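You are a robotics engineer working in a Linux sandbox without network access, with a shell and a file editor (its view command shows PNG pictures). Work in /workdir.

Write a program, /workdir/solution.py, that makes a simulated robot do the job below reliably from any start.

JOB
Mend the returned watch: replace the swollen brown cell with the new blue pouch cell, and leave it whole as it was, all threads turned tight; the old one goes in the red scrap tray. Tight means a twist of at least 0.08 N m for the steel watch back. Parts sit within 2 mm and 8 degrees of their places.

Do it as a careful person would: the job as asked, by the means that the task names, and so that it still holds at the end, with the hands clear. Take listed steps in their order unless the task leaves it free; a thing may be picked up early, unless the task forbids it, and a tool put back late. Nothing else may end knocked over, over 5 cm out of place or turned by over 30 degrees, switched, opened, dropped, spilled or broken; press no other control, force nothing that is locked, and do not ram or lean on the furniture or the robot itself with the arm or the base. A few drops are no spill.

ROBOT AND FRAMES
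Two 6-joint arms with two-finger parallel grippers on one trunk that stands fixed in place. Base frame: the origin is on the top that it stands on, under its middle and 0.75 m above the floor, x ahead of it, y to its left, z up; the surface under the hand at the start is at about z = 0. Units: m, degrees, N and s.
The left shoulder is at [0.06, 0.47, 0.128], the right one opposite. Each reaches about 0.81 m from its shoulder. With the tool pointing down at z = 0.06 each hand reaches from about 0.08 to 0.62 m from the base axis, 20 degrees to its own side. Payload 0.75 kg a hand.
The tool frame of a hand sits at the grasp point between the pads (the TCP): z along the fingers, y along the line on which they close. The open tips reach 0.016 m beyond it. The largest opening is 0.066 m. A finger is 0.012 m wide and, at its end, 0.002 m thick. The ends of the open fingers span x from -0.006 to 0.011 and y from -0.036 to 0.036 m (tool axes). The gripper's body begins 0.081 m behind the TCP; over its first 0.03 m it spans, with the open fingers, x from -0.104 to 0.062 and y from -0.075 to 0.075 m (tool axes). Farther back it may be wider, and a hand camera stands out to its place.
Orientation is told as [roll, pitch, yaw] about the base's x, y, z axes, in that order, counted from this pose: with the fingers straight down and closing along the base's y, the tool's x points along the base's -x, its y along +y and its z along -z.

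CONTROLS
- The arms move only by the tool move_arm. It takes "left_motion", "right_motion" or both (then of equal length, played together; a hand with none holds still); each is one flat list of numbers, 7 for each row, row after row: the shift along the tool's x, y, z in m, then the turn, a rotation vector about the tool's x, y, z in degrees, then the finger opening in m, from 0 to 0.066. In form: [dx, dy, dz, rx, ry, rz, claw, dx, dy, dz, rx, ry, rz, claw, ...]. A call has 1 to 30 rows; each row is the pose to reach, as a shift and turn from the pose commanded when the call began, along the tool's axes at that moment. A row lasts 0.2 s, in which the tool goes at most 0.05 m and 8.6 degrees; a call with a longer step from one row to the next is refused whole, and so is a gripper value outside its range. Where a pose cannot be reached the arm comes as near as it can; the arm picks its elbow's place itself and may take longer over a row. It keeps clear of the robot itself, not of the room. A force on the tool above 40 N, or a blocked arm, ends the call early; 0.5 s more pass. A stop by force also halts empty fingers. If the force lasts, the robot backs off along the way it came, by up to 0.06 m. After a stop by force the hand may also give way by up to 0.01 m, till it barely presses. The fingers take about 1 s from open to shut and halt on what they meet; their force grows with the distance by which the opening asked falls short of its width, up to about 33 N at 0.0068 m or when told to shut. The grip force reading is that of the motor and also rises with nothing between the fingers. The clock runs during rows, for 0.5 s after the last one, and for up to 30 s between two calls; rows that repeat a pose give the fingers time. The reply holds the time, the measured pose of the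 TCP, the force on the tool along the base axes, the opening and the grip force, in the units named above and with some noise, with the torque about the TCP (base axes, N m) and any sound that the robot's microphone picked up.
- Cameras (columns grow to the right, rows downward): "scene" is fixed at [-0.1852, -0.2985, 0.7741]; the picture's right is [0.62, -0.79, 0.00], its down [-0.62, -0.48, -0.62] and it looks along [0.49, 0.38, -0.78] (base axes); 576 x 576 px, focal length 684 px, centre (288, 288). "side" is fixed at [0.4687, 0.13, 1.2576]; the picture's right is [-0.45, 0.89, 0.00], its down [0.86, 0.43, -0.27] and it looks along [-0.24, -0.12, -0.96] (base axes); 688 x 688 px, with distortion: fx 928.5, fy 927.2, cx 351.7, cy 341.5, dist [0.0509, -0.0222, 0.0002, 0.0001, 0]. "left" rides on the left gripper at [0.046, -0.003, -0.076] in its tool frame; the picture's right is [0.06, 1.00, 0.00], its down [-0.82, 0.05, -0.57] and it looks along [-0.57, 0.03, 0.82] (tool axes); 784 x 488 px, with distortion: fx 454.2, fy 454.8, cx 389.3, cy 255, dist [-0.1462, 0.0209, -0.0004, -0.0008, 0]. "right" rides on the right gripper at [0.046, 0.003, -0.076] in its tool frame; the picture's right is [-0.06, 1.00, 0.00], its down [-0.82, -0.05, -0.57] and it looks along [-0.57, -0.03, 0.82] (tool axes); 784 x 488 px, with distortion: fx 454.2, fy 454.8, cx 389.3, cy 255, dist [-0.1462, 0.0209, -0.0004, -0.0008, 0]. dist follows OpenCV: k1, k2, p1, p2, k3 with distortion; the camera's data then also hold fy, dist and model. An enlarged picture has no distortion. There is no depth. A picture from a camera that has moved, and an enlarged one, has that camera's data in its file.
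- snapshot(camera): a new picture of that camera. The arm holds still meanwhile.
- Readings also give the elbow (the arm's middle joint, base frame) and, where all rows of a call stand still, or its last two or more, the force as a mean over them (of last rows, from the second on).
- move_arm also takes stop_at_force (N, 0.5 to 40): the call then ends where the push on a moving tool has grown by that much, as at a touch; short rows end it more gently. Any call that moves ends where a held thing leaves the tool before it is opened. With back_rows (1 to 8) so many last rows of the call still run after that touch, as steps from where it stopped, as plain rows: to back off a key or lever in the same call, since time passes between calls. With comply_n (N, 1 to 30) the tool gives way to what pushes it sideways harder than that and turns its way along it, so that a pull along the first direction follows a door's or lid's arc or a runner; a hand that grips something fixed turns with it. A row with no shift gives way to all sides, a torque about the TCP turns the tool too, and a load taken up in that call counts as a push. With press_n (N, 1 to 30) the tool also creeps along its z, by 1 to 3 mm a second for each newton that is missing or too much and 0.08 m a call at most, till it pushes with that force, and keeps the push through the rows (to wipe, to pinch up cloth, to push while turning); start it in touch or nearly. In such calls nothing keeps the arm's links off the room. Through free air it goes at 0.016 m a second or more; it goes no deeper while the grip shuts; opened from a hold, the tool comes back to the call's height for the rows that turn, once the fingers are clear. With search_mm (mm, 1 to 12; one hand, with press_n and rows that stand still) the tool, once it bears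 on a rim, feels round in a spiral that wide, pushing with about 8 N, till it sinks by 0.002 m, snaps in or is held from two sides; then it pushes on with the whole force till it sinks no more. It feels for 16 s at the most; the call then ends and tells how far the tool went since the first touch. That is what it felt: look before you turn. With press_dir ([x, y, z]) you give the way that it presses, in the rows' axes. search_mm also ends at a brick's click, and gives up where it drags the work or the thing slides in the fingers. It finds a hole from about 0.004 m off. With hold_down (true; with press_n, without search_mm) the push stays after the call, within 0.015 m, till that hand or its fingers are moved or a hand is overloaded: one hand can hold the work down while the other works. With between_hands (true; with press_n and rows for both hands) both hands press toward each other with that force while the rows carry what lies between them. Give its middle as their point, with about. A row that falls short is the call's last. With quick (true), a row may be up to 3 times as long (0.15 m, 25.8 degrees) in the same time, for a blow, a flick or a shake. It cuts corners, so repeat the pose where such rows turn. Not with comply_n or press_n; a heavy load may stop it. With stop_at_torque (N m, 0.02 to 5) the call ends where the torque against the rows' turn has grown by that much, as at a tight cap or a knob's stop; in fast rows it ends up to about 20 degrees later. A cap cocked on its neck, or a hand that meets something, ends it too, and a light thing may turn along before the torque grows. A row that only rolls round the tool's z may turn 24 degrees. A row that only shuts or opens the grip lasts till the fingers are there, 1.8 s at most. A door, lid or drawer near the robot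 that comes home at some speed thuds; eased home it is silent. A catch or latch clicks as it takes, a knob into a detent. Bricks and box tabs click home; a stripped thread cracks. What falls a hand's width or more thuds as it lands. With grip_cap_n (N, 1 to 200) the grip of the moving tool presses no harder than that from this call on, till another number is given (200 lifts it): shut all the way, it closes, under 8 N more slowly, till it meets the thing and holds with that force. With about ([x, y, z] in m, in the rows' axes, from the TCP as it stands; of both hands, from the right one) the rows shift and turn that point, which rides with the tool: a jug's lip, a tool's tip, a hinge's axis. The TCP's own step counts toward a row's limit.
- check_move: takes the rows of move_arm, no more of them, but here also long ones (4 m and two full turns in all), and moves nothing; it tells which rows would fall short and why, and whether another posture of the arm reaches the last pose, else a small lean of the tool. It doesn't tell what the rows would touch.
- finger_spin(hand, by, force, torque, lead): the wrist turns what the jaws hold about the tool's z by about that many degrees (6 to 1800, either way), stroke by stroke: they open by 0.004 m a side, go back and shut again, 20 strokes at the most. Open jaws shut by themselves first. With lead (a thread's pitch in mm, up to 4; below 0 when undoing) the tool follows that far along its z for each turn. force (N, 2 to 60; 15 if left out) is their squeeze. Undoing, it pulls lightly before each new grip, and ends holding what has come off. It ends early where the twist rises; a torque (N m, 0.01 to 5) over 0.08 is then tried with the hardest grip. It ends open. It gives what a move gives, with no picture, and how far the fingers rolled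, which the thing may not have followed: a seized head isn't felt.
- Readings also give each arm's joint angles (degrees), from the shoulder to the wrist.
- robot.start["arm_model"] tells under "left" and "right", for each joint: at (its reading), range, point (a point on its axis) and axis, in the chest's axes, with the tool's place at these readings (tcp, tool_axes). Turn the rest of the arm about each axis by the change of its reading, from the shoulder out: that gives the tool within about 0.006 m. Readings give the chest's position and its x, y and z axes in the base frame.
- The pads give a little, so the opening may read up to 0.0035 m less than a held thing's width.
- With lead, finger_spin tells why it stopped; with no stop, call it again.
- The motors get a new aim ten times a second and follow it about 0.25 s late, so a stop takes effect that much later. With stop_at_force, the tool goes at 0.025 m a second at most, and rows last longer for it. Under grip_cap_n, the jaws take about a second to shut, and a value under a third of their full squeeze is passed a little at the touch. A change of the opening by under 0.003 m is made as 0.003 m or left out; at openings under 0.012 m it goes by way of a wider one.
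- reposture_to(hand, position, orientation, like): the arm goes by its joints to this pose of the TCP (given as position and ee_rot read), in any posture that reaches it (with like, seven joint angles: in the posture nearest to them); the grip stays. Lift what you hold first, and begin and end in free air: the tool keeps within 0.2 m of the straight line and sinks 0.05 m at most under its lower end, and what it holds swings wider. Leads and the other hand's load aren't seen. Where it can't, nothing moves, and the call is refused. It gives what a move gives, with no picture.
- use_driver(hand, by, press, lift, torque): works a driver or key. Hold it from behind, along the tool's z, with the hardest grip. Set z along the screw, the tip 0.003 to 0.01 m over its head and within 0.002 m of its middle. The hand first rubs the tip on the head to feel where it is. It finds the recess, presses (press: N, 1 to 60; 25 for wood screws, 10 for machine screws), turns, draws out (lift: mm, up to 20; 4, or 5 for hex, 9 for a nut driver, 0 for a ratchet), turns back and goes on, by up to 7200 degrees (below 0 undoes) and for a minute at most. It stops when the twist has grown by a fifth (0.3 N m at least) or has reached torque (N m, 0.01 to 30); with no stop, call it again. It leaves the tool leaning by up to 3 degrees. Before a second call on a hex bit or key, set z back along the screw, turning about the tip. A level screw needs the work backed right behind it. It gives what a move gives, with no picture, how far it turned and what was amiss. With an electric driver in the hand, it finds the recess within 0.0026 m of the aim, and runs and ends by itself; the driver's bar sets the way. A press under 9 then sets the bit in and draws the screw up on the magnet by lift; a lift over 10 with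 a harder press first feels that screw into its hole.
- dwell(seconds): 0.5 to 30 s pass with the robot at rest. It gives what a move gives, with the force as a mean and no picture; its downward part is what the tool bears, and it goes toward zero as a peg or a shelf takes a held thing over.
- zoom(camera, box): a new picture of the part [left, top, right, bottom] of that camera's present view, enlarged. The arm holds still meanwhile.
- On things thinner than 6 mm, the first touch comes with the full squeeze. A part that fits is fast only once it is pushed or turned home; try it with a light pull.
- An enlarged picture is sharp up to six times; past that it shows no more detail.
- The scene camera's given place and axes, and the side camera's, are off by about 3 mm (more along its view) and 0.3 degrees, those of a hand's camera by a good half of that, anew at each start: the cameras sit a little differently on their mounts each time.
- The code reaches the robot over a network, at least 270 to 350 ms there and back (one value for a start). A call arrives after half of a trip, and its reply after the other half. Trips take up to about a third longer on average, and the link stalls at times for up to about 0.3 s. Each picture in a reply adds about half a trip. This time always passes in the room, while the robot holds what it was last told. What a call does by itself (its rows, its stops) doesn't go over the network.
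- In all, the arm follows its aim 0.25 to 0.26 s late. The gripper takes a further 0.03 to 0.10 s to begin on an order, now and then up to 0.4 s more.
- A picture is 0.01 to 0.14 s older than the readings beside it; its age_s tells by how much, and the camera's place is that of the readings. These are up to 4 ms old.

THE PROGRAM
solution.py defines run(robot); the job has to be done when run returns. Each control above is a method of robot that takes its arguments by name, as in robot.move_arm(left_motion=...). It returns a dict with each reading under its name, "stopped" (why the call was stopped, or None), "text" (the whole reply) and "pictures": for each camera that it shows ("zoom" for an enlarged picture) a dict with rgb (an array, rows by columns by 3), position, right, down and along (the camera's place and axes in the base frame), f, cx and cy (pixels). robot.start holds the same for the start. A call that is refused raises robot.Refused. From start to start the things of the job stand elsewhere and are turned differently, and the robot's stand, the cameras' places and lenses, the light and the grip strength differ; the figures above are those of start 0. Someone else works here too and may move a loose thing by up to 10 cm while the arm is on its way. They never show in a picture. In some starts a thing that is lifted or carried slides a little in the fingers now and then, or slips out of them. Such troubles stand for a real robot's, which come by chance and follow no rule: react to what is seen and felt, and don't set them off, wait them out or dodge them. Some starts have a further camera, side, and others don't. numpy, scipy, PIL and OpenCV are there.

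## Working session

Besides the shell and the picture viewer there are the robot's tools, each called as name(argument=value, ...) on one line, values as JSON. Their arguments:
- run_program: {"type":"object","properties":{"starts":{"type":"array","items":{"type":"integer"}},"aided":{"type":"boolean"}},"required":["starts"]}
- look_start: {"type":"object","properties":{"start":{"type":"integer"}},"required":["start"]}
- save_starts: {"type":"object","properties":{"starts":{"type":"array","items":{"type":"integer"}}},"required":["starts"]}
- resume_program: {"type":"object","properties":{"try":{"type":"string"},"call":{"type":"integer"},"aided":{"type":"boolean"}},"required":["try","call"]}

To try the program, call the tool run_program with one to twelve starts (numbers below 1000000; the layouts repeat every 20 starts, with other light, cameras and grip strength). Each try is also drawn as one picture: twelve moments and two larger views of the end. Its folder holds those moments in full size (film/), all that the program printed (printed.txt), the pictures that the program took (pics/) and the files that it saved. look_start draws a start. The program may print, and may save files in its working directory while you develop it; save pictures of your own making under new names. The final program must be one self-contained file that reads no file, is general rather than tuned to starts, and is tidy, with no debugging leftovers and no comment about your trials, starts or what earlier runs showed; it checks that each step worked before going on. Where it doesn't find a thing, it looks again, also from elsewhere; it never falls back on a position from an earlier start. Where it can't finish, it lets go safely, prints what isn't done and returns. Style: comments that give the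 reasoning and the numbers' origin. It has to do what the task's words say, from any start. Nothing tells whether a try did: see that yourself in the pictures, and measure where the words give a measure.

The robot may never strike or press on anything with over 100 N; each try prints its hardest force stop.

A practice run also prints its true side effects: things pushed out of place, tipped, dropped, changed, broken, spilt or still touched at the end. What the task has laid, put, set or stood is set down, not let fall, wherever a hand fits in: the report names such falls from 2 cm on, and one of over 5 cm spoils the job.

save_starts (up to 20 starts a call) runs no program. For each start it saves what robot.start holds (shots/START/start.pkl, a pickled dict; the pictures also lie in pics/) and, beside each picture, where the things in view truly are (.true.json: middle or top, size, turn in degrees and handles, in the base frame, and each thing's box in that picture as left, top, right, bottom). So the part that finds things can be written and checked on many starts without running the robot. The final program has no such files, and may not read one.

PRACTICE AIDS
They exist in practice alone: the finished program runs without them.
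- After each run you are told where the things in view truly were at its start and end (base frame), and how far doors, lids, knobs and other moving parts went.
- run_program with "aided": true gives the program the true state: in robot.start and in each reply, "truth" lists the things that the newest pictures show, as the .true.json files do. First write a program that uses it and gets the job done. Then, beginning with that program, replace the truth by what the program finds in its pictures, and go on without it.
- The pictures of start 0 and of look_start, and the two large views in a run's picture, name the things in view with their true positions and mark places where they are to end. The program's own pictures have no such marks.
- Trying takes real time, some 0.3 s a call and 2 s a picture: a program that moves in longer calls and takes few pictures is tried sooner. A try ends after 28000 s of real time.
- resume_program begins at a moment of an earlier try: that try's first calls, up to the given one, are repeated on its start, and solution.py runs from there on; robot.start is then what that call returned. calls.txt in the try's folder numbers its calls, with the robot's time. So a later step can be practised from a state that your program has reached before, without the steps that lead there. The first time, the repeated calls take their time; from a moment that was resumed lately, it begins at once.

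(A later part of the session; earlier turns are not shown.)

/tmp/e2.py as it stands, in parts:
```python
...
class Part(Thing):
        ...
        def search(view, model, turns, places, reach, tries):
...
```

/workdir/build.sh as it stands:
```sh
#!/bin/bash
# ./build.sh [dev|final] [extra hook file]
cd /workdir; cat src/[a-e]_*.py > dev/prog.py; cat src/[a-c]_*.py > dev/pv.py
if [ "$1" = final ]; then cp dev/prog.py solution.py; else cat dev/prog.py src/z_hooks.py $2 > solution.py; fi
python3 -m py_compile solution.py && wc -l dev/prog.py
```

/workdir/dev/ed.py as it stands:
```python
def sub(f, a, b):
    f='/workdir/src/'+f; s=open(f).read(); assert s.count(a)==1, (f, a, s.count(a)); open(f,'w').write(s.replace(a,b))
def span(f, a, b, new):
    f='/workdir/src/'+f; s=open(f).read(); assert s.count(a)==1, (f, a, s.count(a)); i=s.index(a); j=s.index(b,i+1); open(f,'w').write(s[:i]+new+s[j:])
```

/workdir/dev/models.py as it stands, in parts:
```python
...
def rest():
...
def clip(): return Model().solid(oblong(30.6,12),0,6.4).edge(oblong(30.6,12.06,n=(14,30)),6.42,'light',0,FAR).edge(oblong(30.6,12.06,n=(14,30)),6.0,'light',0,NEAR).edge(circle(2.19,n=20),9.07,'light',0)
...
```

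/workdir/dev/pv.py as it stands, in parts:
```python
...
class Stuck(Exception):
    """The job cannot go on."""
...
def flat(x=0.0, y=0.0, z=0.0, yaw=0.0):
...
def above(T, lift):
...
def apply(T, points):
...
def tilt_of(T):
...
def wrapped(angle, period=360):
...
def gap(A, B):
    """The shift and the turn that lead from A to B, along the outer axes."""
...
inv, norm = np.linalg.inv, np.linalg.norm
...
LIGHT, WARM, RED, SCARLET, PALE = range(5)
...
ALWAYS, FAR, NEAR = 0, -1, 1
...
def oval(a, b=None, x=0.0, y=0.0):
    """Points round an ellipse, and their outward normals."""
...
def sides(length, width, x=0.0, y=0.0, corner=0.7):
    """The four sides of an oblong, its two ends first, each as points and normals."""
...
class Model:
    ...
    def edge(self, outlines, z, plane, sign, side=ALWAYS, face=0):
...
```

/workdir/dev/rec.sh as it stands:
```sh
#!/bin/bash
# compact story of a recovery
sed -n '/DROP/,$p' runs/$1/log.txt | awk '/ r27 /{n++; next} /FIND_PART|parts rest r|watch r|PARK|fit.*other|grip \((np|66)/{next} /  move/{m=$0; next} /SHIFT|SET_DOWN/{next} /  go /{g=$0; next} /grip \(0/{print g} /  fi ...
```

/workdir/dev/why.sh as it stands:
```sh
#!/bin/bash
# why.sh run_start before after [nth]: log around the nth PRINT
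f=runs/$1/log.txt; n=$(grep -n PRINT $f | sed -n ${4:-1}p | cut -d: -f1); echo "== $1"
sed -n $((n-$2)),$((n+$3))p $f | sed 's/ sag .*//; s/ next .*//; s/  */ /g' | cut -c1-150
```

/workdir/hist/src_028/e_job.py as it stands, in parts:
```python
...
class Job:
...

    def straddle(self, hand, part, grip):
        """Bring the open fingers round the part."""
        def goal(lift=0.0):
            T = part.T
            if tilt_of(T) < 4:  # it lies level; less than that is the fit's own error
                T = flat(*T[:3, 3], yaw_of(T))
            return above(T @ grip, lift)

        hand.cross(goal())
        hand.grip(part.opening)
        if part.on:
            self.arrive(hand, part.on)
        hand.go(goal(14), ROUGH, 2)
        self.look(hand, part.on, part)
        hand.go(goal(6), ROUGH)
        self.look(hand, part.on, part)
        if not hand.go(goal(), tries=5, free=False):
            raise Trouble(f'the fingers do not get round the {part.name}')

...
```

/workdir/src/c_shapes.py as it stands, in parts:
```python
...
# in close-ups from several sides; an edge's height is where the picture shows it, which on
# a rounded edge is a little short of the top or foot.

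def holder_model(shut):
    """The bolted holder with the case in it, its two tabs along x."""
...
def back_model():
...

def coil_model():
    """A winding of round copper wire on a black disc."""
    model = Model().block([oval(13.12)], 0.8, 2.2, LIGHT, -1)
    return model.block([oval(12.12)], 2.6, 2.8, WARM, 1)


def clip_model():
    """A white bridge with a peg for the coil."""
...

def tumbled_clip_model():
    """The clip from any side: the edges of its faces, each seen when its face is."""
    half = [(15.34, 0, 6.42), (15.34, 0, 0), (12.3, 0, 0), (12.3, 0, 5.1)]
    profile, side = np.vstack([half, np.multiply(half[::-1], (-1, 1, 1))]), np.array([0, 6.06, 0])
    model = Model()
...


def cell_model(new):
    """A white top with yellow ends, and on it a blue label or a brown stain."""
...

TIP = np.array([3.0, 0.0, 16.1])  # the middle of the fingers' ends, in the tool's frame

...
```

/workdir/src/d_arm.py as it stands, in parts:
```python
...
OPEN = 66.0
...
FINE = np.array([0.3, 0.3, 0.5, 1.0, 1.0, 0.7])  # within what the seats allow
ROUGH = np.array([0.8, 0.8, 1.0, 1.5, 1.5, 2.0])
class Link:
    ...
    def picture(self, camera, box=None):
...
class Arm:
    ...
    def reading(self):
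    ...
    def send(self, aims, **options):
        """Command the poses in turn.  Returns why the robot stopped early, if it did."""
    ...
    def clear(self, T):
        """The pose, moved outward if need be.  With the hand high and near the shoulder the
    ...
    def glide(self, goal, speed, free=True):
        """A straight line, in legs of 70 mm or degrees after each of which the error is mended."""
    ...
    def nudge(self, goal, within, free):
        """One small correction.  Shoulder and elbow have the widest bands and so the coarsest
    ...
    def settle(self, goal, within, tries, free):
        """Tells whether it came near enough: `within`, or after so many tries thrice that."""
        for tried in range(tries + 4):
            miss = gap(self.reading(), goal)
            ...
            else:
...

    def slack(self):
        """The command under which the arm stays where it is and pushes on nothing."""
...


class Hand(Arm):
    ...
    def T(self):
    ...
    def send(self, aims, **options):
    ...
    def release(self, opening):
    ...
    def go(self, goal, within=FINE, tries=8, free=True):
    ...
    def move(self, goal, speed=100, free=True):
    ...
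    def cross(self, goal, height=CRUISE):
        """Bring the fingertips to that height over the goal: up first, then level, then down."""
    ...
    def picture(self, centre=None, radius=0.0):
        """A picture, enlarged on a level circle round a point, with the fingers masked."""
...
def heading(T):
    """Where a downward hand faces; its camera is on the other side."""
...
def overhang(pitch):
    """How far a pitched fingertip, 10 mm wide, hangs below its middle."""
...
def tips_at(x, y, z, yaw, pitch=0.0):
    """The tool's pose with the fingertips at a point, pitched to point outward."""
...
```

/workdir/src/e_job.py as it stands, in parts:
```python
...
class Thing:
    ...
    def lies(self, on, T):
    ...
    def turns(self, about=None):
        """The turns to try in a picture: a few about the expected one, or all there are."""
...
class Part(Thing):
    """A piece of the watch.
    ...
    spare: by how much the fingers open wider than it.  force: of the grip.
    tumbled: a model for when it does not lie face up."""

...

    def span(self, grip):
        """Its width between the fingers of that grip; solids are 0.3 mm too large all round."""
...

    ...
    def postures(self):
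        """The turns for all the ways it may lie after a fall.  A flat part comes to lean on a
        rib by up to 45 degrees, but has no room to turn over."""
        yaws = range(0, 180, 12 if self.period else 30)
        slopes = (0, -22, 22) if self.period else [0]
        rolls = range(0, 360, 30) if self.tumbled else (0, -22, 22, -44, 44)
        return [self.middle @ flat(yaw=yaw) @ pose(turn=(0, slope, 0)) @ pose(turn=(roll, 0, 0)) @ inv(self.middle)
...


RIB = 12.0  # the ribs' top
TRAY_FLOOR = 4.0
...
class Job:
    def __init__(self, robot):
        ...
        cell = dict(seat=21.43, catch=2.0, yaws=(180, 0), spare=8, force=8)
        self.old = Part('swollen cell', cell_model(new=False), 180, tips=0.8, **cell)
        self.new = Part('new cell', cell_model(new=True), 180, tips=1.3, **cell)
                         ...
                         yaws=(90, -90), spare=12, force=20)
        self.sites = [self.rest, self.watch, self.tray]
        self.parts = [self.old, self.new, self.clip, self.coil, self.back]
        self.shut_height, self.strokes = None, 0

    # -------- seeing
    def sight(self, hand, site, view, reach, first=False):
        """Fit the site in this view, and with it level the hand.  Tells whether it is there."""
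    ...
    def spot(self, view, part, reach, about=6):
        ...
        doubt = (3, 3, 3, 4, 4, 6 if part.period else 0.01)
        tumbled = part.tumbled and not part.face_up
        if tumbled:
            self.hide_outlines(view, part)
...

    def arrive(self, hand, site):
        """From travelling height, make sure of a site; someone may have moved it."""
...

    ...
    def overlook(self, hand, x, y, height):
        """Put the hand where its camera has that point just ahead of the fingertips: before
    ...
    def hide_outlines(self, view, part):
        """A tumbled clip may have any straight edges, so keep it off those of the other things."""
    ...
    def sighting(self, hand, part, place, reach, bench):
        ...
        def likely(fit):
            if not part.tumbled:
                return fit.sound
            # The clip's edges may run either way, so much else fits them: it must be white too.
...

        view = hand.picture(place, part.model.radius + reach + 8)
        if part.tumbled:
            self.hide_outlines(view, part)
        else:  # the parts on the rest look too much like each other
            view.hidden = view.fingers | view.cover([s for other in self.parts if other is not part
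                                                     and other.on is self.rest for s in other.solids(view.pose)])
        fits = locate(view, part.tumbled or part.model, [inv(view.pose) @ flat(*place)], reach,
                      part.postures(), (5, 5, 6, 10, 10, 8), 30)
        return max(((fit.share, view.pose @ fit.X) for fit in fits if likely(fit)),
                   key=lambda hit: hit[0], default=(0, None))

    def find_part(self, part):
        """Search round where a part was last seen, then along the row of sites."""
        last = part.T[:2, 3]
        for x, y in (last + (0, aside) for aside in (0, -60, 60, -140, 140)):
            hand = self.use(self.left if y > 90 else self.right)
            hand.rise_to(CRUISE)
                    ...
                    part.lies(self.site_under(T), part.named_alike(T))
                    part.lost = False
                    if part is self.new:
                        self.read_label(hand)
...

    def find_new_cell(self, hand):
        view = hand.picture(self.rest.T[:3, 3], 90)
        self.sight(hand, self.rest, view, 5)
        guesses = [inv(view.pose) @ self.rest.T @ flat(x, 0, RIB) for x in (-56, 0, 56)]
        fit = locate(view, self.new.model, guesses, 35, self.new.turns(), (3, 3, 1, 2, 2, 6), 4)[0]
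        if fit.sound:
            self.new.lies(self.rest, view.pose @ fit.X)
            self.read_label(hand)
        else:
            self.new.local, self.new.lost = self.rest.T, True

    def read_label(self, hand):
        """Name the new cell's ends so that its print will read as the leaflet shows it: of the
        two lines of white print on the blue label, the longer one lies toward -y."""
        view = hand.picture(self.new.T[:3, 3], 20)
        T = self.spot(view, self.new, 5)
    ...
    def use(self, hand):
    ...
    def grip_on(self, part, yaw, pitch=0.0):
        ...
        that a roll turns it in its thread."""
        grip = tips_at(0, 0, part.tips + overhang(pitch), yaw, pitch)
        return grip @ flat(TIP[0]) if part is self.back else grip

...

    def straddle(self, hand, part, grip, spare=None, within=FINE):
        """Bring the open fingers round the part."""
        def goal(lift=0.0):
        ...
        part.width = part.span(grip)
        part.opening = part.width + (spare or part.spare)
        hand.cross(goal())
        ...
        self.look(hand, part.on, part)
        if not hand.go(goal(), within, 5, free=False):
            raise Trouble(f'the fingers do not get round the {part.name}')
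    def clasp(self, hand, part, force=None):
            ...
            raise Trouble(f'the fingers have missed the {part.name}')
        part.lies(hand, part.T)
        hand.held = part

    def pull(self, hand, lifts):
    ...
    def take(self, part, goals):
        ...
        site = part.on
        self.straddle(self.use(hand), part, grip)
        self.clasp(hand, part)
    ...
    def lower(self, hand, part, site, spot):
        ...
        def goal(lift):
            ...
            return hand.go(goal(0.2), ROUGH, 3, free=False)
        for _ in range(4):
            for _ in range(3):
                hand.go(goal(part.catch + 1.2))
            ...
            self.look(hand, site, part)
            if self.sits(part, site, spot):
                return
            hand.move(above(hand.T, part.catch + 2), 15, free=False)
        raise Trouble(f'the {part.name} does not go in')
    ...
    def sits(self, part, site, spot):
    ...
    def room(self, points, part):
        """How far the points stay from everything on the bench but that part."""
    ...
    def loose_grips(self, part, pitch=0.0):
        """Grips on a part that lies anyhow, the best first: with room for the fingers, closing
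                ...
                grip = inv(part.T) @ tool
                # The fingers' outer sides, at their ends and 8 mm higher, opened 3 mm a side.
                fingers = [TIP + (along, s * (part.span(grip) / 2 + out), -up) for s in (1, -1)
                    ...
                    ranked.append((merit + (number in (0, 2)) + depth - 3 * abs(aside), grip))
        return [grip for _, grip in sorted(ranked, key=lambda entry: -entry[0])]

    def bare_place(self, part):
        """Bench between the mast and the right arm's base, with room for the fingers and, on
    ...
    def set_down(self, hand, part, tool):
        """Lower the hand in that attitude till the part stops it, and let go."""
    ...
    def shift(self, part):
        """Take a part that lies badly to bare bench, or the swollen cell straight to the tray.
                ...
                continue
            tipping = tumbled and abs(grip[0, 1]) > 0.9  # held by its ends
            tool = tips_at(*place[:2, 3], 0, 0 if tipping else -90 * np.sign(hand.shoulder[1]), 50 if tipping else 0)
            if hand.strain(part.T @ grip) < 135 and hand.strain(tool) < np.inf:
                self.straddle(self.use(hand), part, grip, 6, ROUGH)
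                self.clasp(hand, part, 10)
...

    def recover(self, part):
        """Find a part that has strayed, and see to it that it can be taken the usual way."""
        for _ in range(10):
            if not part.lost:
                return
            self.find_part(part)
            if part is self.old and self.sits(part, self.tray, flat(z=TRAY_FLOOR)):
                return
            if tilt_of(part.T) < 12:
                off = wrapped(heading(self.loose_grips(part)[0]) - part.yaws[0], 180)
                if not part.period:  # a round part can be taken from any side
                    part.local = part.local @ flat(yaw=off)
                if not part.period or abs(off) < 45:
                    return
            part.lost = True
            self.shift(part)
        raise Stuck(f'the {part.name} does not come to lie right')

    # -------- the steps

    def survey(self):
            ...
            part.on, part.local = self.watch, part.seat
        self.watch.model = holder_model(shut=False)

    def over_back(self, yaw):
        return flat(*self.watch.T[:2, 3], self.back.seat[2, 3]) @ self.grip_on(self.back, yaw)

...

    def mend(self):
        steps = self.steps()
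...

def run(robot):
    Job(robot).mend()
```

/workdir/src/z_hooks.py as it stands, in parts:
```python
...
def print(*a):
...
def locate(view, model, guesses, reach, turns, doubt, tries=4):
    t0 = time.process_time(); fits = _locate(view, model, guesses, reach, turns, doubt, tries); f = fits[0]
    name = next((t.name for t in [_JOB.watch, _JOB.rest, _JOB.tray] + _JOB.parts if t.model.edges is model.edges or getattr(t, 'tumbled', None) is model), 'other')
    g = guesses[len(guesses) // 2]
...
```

```bash
cd /workdir && cat > dev/r15.py <<'EOF'
import glob,re,numpy as np
np.set_printoptions(precision=1,suppress=True)
nom={'back':-6.1,'coil':.7,'clip':-3,'new cell':-1.3,'swollen cell':-.8}
n=0
for f in sorted(glob.glob('runs/02[5-9]*/log.txt')+glob.glob('runs/03*/log.txt')):
    last=None
    for l in open(f):
        if 'TAKE' in l or 'FIND_PART' in l: last=None
        m=re.search(r'look (.*) in site .* in hand \[(.*?)\] \[(.*?)\]',l)
        if m:
            p=np.array(m[2].split(),float); r=np.array(m[3].split(),float); p[2]-=nom[m[1]]; p[0]-=3*(m[1]=='back')
            from scipy.spatial.transform import Rotation as R
            t=np.degrees(np.arccos(R.from_rotvec(r,degrees=True).as_matrix()[2,2]))
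            n+=last is None
            if (abs(p[:2]).max()>1.5 or abs(p[2])>2.2 or 5<t<8 or 12<t<18 or t>22) and (last is None or abs(p-last).max()>1): print(f[5:17],m[1],p,'tilt %.0f'%t)
            last=p
print(n)
EOF
python3 dev/r15.py
```

```text
026_start100 coil [-1.9 -0.  -1. ] tilt 1
026_start100 swollen cell [-3.5 -0.  -1.4] tilt 20
026_start103 clip [-0.8  0.1  3.7] tilt 4
027_start209 back [ 2.  -0.   0.9] tilt 0
027_start209 clip [-1.8 -0.1  0.1] tilt 0
027_start209 clip [-2.2 -0.   2. ] tilt 2
027_start209 clip [-1.8 -0.   0. ] tilt 1
027_start216 coil [-1.6 -0.1  0.4] tilt 1
027_start216 coil [-1.7 -0.1 -0.1] tilt 1
027_start218 clip [-1.5  0.   0.4] tilt 1
028_start303 back [-0.5 -0.1  2.2] tilt 1
028_start303 back [ 3.6 -0.   0.3] tilt 0
028_start316 coil [ 1.  -0.1  3. ] tilt 1
028_start319 new cell [ 1.8 -0.2  0.9] tilt 0
028_start319 clip [-1.9  0.1  2.5] tilt 0
029_start400 back [ 0.4 -0.   2.3] tilt 0
029_start407 back [ 0.5 -0.   2.4] tilt 0
029_start412 back [-1.8 -0.1  2.4] tilt 1
031_start507 back [1.8 0.1 1.6] tilt 0
032_start509 back [ 0.6 -0.1  2.2] tilt 1
032_start512 back [-0.8 -0.1  2.4] tilt 1
032_start518 coil [-1.7 -0.   0.6] tilt 1
033_start601 back [ 1.8 -0.  -0.2] tilt 0
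033_start603 coil [ 2.  -0.1  0.3] tilt 1
033_start605 coil [ 0.5 -0.1  2.3] tilt 1
033_start605 back [ 2.8  0.  -0.6] tilt 1
033_start606 clip [-2.3 -0.1  0.2] tilt 0
033_start606 coil [-1.5 -0.1 -0.5] tilt 1
033_start606 back [-1.6 -0.2  0.2] tilt 1
033_start607 new cell [-3.1 -0.1  0.7] tilt 1
033_start607 coil [-1.5 -0.   0.5] tilt 2
033_start608 coil [-1.7 -0.1 -0.6] tilt 2
033_start608 clip [-1.3  0.1  3.2] tilt 3
033_start611 coil [-1.8 -0.1  0.3] tilt 1
344
```

```bash
cd /workdir && dev/why.sh 033_start607 16 14 4 | grep -v "fit pic.* watch"; dev/rec.sh 033_start605 200 | head -12;  dev/rec.sh 033_start600 200 | head -18
```

```text
== 033_start607
 847.7 fit pic91 coil r7 share 0.94 n67 weak 0.83 off [ -0.53 0.64 -0.21 -0.3 -0.2 -93.5 ]
 847.7 look coil in site [ 0.38 -0.5 31.1 ] [-0.03 -0.29 0.15] in hand [-1.51 -0.03 1.18] [ -3.79 -0.54 -179.84]
 852.6 go 3 err [-0.22 -0.08 0.18 -0.18 0.04 -0.05] tipz 30.8 F [0.1, -1.9, -1.3]
 852.6 fit pic92 coil r7 share 0.96 n69 weak 0.88 off [ -0.43 0.92 -0.05 -0.24 -0.17 -93.66]
 852.6 look coil in site [ 0.28 -0.17 31.7 ] [ 0.07 -0.21 -0.12] in hand [-1.5 -0.03 1.15] [ -3.82 -0.68 -179.87]
 858.0 go 3 err [-0.4 0.59 0.89 0.49 -0. 0.02] tipz 27.9 F [1.5, 11.3, 4.1]
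 858.0 fit pic93 coil r7 share 0.90 n64 weak 0.83 off [ -0.33 1.11 -0.62 -1.42 -3.37 -93.53]
 858.0 look coil in site [-1.1 -0.4 28.5] [ 1.42 -2.98 0.05] in hand [-1.14 -0.15 0.57] [ -9.25 -2.96 -179.65]
 861.0 grip (np.float64(36.23216309791238),) w 36.3 f 0.1
 863.1 move r [121. -70. 55.] err [-0.2 -0.3 0.7] F [0.1, -1.3, -8.1]
 863.1 fit pic94 coil r7 share 0.98 n98 weak 0.92 off [ -0.41 0.62 0.32 -2.54 -9.95 -93.25]
 863.1 look coil in site [-1.7 -0.85 28.82] [ 4.92 -7.73 0.09] 
 863.1 PRINT put back the coil: the coil does not sit right
 863.1 TAKE coil real 871
 865.1 move r [121. -70. 61.] err [ 0.1 -0.3 0.57] F [1.1, -0.6, -8.1]
 867.2 move r [118. -68. 60.] err [-0.83 0.15 0.12] F [-1.3, -13.6, -0.7]
 869.3 grip (np.float64(36.23216309791238),) w 36.3 f 0.2
 871.2 go 1 err [-0.56 0.31 -0.48 0.28 0.34 -0.04] tipz 41.6 F [1.0, 7.6, 2.9]
 871.2 fit pic96 coil r7 share 0.87 n90 weak 0.53 off [ 0.1 -0.47 0.7 -3.38 -10.1 -93.35]
 871.2 look coil in site [-1.23 -0.72 29.52] [ 4.51 -8.37 0.03] 
 873.8 go 1 err [ 0.78 0.11 0.84 0.1 0. -0.06] tipz 35.7 F [-1.8, -9.5, 1.5]
 873.8 fit pic97 coil r7 share 0.95 n98 weak 0.71 off [ 0.04 0.13 -0.45 -2.95 -9.42 -93.44]
 873.8 look coil in site [-1.37 -0.69 29.07] [ 4.33 -7.68 0.05] 
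 879.3 go 3 err [-0.09 -0.06 -0.3 -0.61 0.02 -0.02] tipz 28.1 F [-0.1, 8.9, 1.4]
 478 DROP new cell [274 -39 42] [ 0 0 -100]
 482  the new cell has left the fingers
pic41 t0 cell s0% 1.00;pic42 t0 cell s0% 0.85;pic43 t0 cell s0% 0.83; 491 label yaw -141
pic45 t0 cell s0% 1.00; 508 look new cell in site [38 26 5] [-21 7 -43] 
 511 PRINT the watch is not where it was
 521  the watch has been found again
pic50 t0 cell s0% 1.00;pic51 t0 cell s0% 1.00;pic52 t0 cell s0% 1.00; 528 label yaw -136
pic54 t0 cell s0% 1.00; 548 look new cell in site [38 26 4] [-28 10 -43] 
pic57 t0 cell s0% 1.00; 556 look new cell in site [38 26 5] [-28 10 -43] 
 576  the fingers do not get round the new cell
pic59 t0 cell s0% 1.00;pic60 t0 cell s0% 1.00;pic61 t0 cell s0% 1.00; 589 label yaw -136
pic63 t0 cell s0% 1.00; 607 look new cell in site [38 26 4 ] [-28 10 -43] 
 657 DROP coil [304 -83 44] [ -0 0 -86]
 661  the coil has left the fingers
pic61 t0 r14 s97% n116;pic62 t0 r5 s95% n119;pic64 t0 r7 s94% n115; 687 look coil in site [ 36 -18 7] [34 12 80] 
pic65 t0 r7 s95% n115; 690 look coil in site [ 36 -18 7] [34 13 80] 
 708  the fingers do not get round the coil
pic67 t0 r14 s89% n110;pic68 t0 r5 s89% n111;pic70 t0 r7 s92% n115; 731 look coil in site [ 36 -18 7] [30 20 55] 
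pic71 t0 r7 s93% n116; 737 look coil in site [ 36 -18 7] [29 19 55] 
 740 go 1 err [-0 -0 0 0 -0 0] tipz 11 F [-7.4, -11.8, 0]
 743 grip (0, 10) w 0 f 0.1
 746  the fingers have missed the coil
pic73 t0 r14 s88% n110;pic74 t0 r5 s85% n106;pic75 t0 r22 s89% n111; 762 look coil in site [ 296 -113 4] [ 6 -13 59] 
pic76 t0 r22 s93% n110; 771 look coil in site [ 296 -113 5] [ 8 -14 59 ] 
pic77 t0 r22 s88% n107; 773 look coil in site [ 296 -113 5] [ 10 -15 59] 
 782 go 5 err [-0 -0 1 0 -0 -0] tipz 5 F [-8.8, -11.8, 2]
 785 grip (0, 10) w 24 f 8.4
pic79 t0 r14 s100% n115;pic80 t0 r5 s100% n125; 826 TAKE coil
pic81 t0 r22 s100% n111; 833 look coil in site [ 117 -230 -0] [ 1 1 179] 
pic82 t0 r22 s100% n100; 839 look coil in site [ 116 -230 -0] [ 2 1 179] 
```

```bash
cd /workdir && cp -r src hist/src_033 && cat > dev/p1.py <<'EOF'
from ed import *
# models
sub('c_shapes.py', '''def coil_model():''', '''def stray_back_model():
    """One circle alone fits two tilts; the rim of the top tells them apart."""
    return back_model().edge([oval(21.3)], 13.3, PALE, 0)


def coil_model():''')
sub('c_shapes.py', 'def tumbled_clip_model():', 'def stray_clip_model():')
sub('c_shapes.py', '''TIP = np.array(''', '''def stray_cell_model(new):
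    """The outer ends tell its length from its width."""
    ends = sides(23.6, 20, corner=3)[:2]
    return cell_model(new).edge(ends, 4.2, PALE, 0, FAR).edge(ends, 0.8, PALE, 0, NEAR)


TIP = np.array(''')
sub('c_shapes.py', '''# a rounded edge is a little short of the top or foot.
''', '''# a rounded edge is a little short of the top or foot.  A model has only the edges that
# give the pose most exactly; a stray part, whose pose is unknown, needs some more.
''')
span('e_job.py', '''    tumbled: a model for when''', '''    def span(self, grip):''', '''    stray: the model to search for it with.  tumbles: it can come to lie on any side."""

    def __init__(self, name, model, stray, period, *, seat, catch, tips, yaws, spare, force,
                 perch=0.0, tumbles=False):
        super().__init__(name, model, period)
        self.stray, self.tumbles = stray, tumbles
        self.seat, self.catch, self.perch = flat(z=seat), catch, perch
        self.tips, self.yaws, self.spare, self.force = tips, yaws, spare, force
        self.corners = np.vstack(model.solids)
        self.middle = flat(z=(self.corners[:, 2].min() + self.corners[:, 2].max()) / 2)
        self.width, self.opening = 0.0, OPEN  # as of the latest grip
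        self.lost = False  # from a mishap till it is in the fingers or in its place again

    @property
    def tumbled(self):
        return self.tumbles and tilt_of(self.T) > 50

''')
sub('e_job.py', '''        """The turns for all the ways it may lie after a fall.  A flat part comes to lean on a
        rib by up to 45 degrees, but has no room to turn over."""''', '''        """The turns for the ways it may lie after a fall; on a rib it leans by up to 45 degrees."""''')
sub('e_job.py', "range(0, 360, 30) if self.tumbled else", "range(0, 360, 30) if self.tumbles else")
span('e_job.py', "        self.old = Part(", "        self.sites = [", '''        self.old = Part('swollen cell', cell_model(False), stray_cell_model(False), 180, tips=0.8, **cell)
        self.new = Part('new cell', cell_model(True), stray_cell_model(True), 180, tips=1.3, **cell)
        self.clip = Part('clip', clip_model(), stray_clip_model(), 180, seat=21.43, catch=5.0, perch=1.35,
                         tips=3.0, yaws=(90, -90), spare=8, force=200, tumbles=True)
        self.coil = Part('coil', coil_model(), coil_model(), 0, seat=27.9, catch=2.6,
                         tips=-0.7, yaws=(180, 0), spare=10, force=8)
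        self.back = Part('back', back_model(), stray_back_model(), 0, seat=19.3, catch=5.3, perch=2.4,
                         tips=6.1, yaws=(90, -90), spare=12, force=20)
''')
sub('e_job.py', "        self.shut_height, self.strokes = None, 0\n", "        self.shut_height, self.strokes, self.failures = None, 0, 0\n")
span('e_job.py', "        tumbled = part.tumbled and not part.face_up\n        if tumbled:", "    def arrive(", '''        if part.tumbled:
            self.hide_outlines(view, part)
        guesses = [inv(view.pose) @ above(under, lift) for lift in ((-10, 0, 10) if reach > 20 else [0])]
        fit = locate(view, part.stray if part.tumbled else part.model, guesses, reach, turns, doubt)[0]
        # Between two white faces an edge may not show at all.
        sound = fit.share > 0.72 and fit.count > 80 if part.tumbled else fit.sound
        return view.pose @ fit.X if sound else None

''')
sub('e_job.py', '''            if not part.tumbled:
                return fit.sound''', '''            if not part.tumbles:
                return fit.sound''')
sub('e_job.py', '''        if part.tumbled:
            self.hide_outlines(view, part)
        else:''', '''        if part.tumbles:
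            self.hide_outlines(view, part)
        else:''')
sub('e_job.py', "locate(view, part.tumbled or part.model, [inv", "locate(view, part.stray, [inv")
sub('e_job.py', '''        """Search round where a part was last seen, then along the row of sites."""
        last = part.T[:2, 3]
        for x, y in (last + (0, aside) for aside in (0, -60, 60, -140, 140)):
''', '''        """Search round where a part was last seen, then along the row of sites and before it."""
        for x, y in part.T[:2, 3] + list(itertools.product((0, -90), (0, -60, 60, -140, 140))):
''')
sub('e_job.py', '''                    part.lost = False
                    if part is self.new:''', '''                    if part is self.new:''')
span('e_job.py', "    def find_new_cell(", "    def read_label(", '''    def find_new_cell(self, hand):
        """It lies on a rib.  One picture doesn't always show both ends of the rest."""
        for end in 0, -56, 56:
            if end:
                self.overlook(hand, *apply(self.rest.T, (end, 0, 0))[:2], 120)
            view = hand.picture(self.rest.T[:3, 3], 90)
            self.sight(hand, self.rest, view, 20)
            guesses = [inv(view.pose) @ self.rest.T @ flat(x, 0, RIB) for x in (-56, 0, 56)]
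            fit = locate(view, self.new.model, guesses, 35, self.new.turns(), (3, 3, 1, 2, 2, 6))[0]
            if fit.sound:
                self.new.lies(self.rest, view.pose @ fit.X)
                return self.read_label(hand)
        self.new.local, self.new.lost = self.rest.T, True

''')
sub('e_job.py', '''        self.watch.model = holder_model(shut=False)
''', '''        self.watch.model = holder_model(shut=False)
        if self.new.lost:  # without it, the watch had better stay shut
            self.find_part(self.new)
''')
sub('e_job.py', "    def straddle(self, hand, part, grip, spare=None, within=FINE):", "    def straddle(self, hand, part, grip):")
sub('e_job.py', "part.width + (spare or part.spare)", "part.width + part.spare")
sub('e_job.py', "if not hand.go(goal(), within, 5, free=False):", "if not hand.go(goal(), ROUGH if part.lost else FINE, 5, free=False):")
sub('e_job.py', "self.straddle(self.use(hand), part, grip, 6, ROUGH)", "self.straddle(self.use(hand), part, grip)")
sub('e_job.py', '''        part.lies(hand, part.T)
        hand.held = part
''', '''        part.lies(hand, part.T)
        hand.held, part.lost = part, False
''')
sub('e_job.py', '''        for _ in range(4):
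            for _ in range(3):''', '''        for attempt in range(4):
            for _ in range(3):''')
sub('e_job.py', '''            if self.sits(part, site, spot):
                return
            hand.move(''', '''            # If it has slid in the fingers these land first, and it must drop the last bit.
            if self.sits(part, site, above(spot, 0 if part is self.back else 0.7 * attempt)):
                return
            hand.move(''')
sub('e_job.py', '''        grip = tips_at(0, 0, part.tips + overhang(pitch), yaw, pitch)
''', '''        tips = max(part.tips, 0.6) if part.lost else part.tips  # a stray may lie flat on the bench
        grip = tips_at(0, 0, tips + overhang(pitch), yaw, pitch)
''')
span('e_job.py', "                # The fingers' outer sides, at their ends", "        return [grip for _, grip in sorted", '''                # The open fingers' inner and outer sides at their ends, and outside 8 mm higher.
                inner = (part.span(grip) + part.spare) / 2
                fingers = [TIP + (along, s * (inner + out), -up) for s in (1, -1)
                           for along in (-5, 5) for out, up in ((-2, 1), (2, 1), (5, 8))]
                merit = min(self.room(apply(tool, fingers), part), 1) - abs(slope) / 10
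                merit += 0.5 * self.failures * np.random.random()  # so as not to repeat what failed
                if abs(slope) < 36:
                    ranked.append((merit + (number in (0, 2)) + depth - 3 * abs(aside), grip))
''')
sub('e_job.py', '''        tumbled = part.tumbled and not part.face_up
        lined_up = tumbled and not part.on''', '''        lined_up = part.tumbled and not part.on''')
sub('e_job.py', "tipping = tumbled and abs", "tipping = part.tumbled and abs")
span('e_job.py', "    def recover(self, part):", "    # -------- the steps", '''    def recover(self, part):
        """Find a part that has strayed, and see to it that it can be taken the usual way."""
        for _ in range(6 * part.lost):
            self.find_part(part)
            if self.sits(part, self.watch, part.seat):  # it may sit tight there
                part.lost, part.force = False, min(part.force + 4, 200)
                return
            if part is self.old and self.sits(part, self.tray, flat(z=TRAY_FLOOR)):
                return
            if tilt_of(part.T) < 12:
                off = wrapped(heading(self.loose_grips(part)[0]) - part.yaws[0], 180)
                if not part.period:  # a round part can be taken from any side
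                    part.local = part.local @ flat(yaw=off)
                if not part.period or abs(off) < 45:
                    return
            self.shift(part)
        if part.lost:
            raise Stuck(f'the {part.name} does not come to lie right')

''')
span('e_job.py', "    def mend(self):", "def run(robot):", '''    def persist(self, name, step):
        """Each step takes up from whatever state it finds, so it can simply be tried again."""
        for self.failures in range(10):
            try:
                for hand in self.right, self.left:
                    if hand.claw == 0 and not hand.held:  # a failed try has left the fingers shut
                        hand.claw = min(hand.opening + 10, OPEN)
                        hand.send([hand.slack()] * 4)
                return step()
            except Trouble as why:
                print(f'{name}: {why}')
        raise Stuck('ten tries have failed')

    def withdraw(self):
        """Set down what is still held, and lift the hand clear."""
        hand = self.working or self.right
        if hand.held:
            self.set_down(hand, hand.held, tips_at(*self.bare_place(hand.held)[:2, 3], 0, heading(hand.T)))
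        hand.release(min(hand.opening + 10, OPEN))
        hand.cross(hand.T, 120)

    def mend(self):
        steps = self.steps()
        for done, (name, step) in enumerate(steps):
            try:
                self.persist(name, step)
            except Stuck as why:
                print(f'Giving up: {why}.  Not done: {"; ".join(name for name, _ in steps[done:])}.')
                break
        else:
            print('The watch is mended.')
        try:
            self.persist('withdraw', self.withdraw)
        except Stuck as why:
            print(f'The hand is not clear: {why}.')


''')
span('d_arm.py', "        for tried in range(tries + 4):", "    def slack(self):", '''        for tried in itertools.count():
            miss = gap(self.reading(), goal)
            near = (np.abs(miss) <= within * (1 if tried < tries else 3)).all()
            if near or tried == tries + 4:
                return near
            if norm(miss[:3]) > 3 or norm(miss[3:]) > 4:
                self.glide(goal, np.clip(2 * norm(miss[:3]), 15, 60), free)
            else:
                self.nudge(goal, within, free)

''')
sub('z_hooks.py', "getattr(t, 'tumbled', None) is model", "getattr(t, 'stray', None) is model")
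EOF
cd dev && python3 p1.py && cd .. && ./build.sh && grep -n "face_up\|tumbled" src/e_job.py
```

```text
1577 dev/prog.py
51:    def tumbled(self):
127:        if part.tumbled:
130:        fit = locate(view, part.stray if part.tumbled else part.model, guesses, reach, turns, doubt)[0]
132:        sound = fit.share > 0.72 and fit.count > 80 if part.tumbled else fit.sound
222:        """A tumbled clip may have any straight edges, so keep it off those of the other things."""
535:        A tumbled clip is gripped there with the hand pitched in and let go with it pitched out.
538:        lined_up = part.tumbled and not part.on and norm(gap(part.T, place)[:2]) < 60 and abs(part.T[1, 0]) > 0.9
542:            tipping = part.tumbled and abs(grip[0, 1]) > 0.9  # held by its ends
```

```bash
cd /workdir && cat > dev/p1.py <<'EOF'
from ed import *
sub('e_job.py', "        for _ in range(6 * part.lost):\n", "        if not part.lost:\n            return\n        for _ in range(6):\n")
sub('e_job.py', "        if part.lost:\n            raise Stuck(f'the {part.name} does not come to lie right')", "        raise Stuck(f'the {part.name} does not come to lie right')")
sub('e_job.py', "        for self.failures in range(10):\n            try:", "        for failures in range(10):\n            self.failures = failures\n            try:")
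EOF
cd dev && python3 p1.py && cd .. && sed -i 's/fit\/{printf "%s t%d %s s%d%% %s;", $3, n, $5,100\*$7,$8; n=0; next}/fit\/{next}/' dev/rec.sh && cat > dev/rec.sh <<'EOF'
#!/bin/bash
# compact story of a recovery
sed -n '/DROP\|left the tool/,$p' runs/$1/log.txt | sed -E 's/swollen cell/old/g; s/new cell/new/g; s/parts rest/rest/; s/scrap tray/tray/' | awk '/FIND_PART|rest r|watch r|tray r|PARK|fit.*other|grip \((np|66)|  move|SET_DOWN|roll|twist/{next} /  go /{g=$0; next} /grip \(0|get round/{print g} /  fit /{printf "%s %s s%d%%;", $3, $5,100*$7; next} {print}' | sed -E 's/ real [0-9]+//; s/ next .*//; s/  +/ /g; s/([0-9])\.[0-9]* /\1 /g; s/([0-9])\.[0-9]*\]/\1]/g; s/look .* in site//; s/PRINT [a-z ]*://' | cut -c1-${2:-170}
EOF
./build.sh dev dev/x_drop.py; python3 dev/r8.py | tail -4
```

```text
1579 dev/prog.py
grip heading 94 ends -1.0 tips [ 141.18 -192.63   16.77]
   to [  13.27 -267.     16.1 ] 89.99999999999999
grip heading 94 ends -1.0 tips [ 141.07 -191.05   11.59]
   to [132.28  73.6   16.1 ] 89.99999999999999
```

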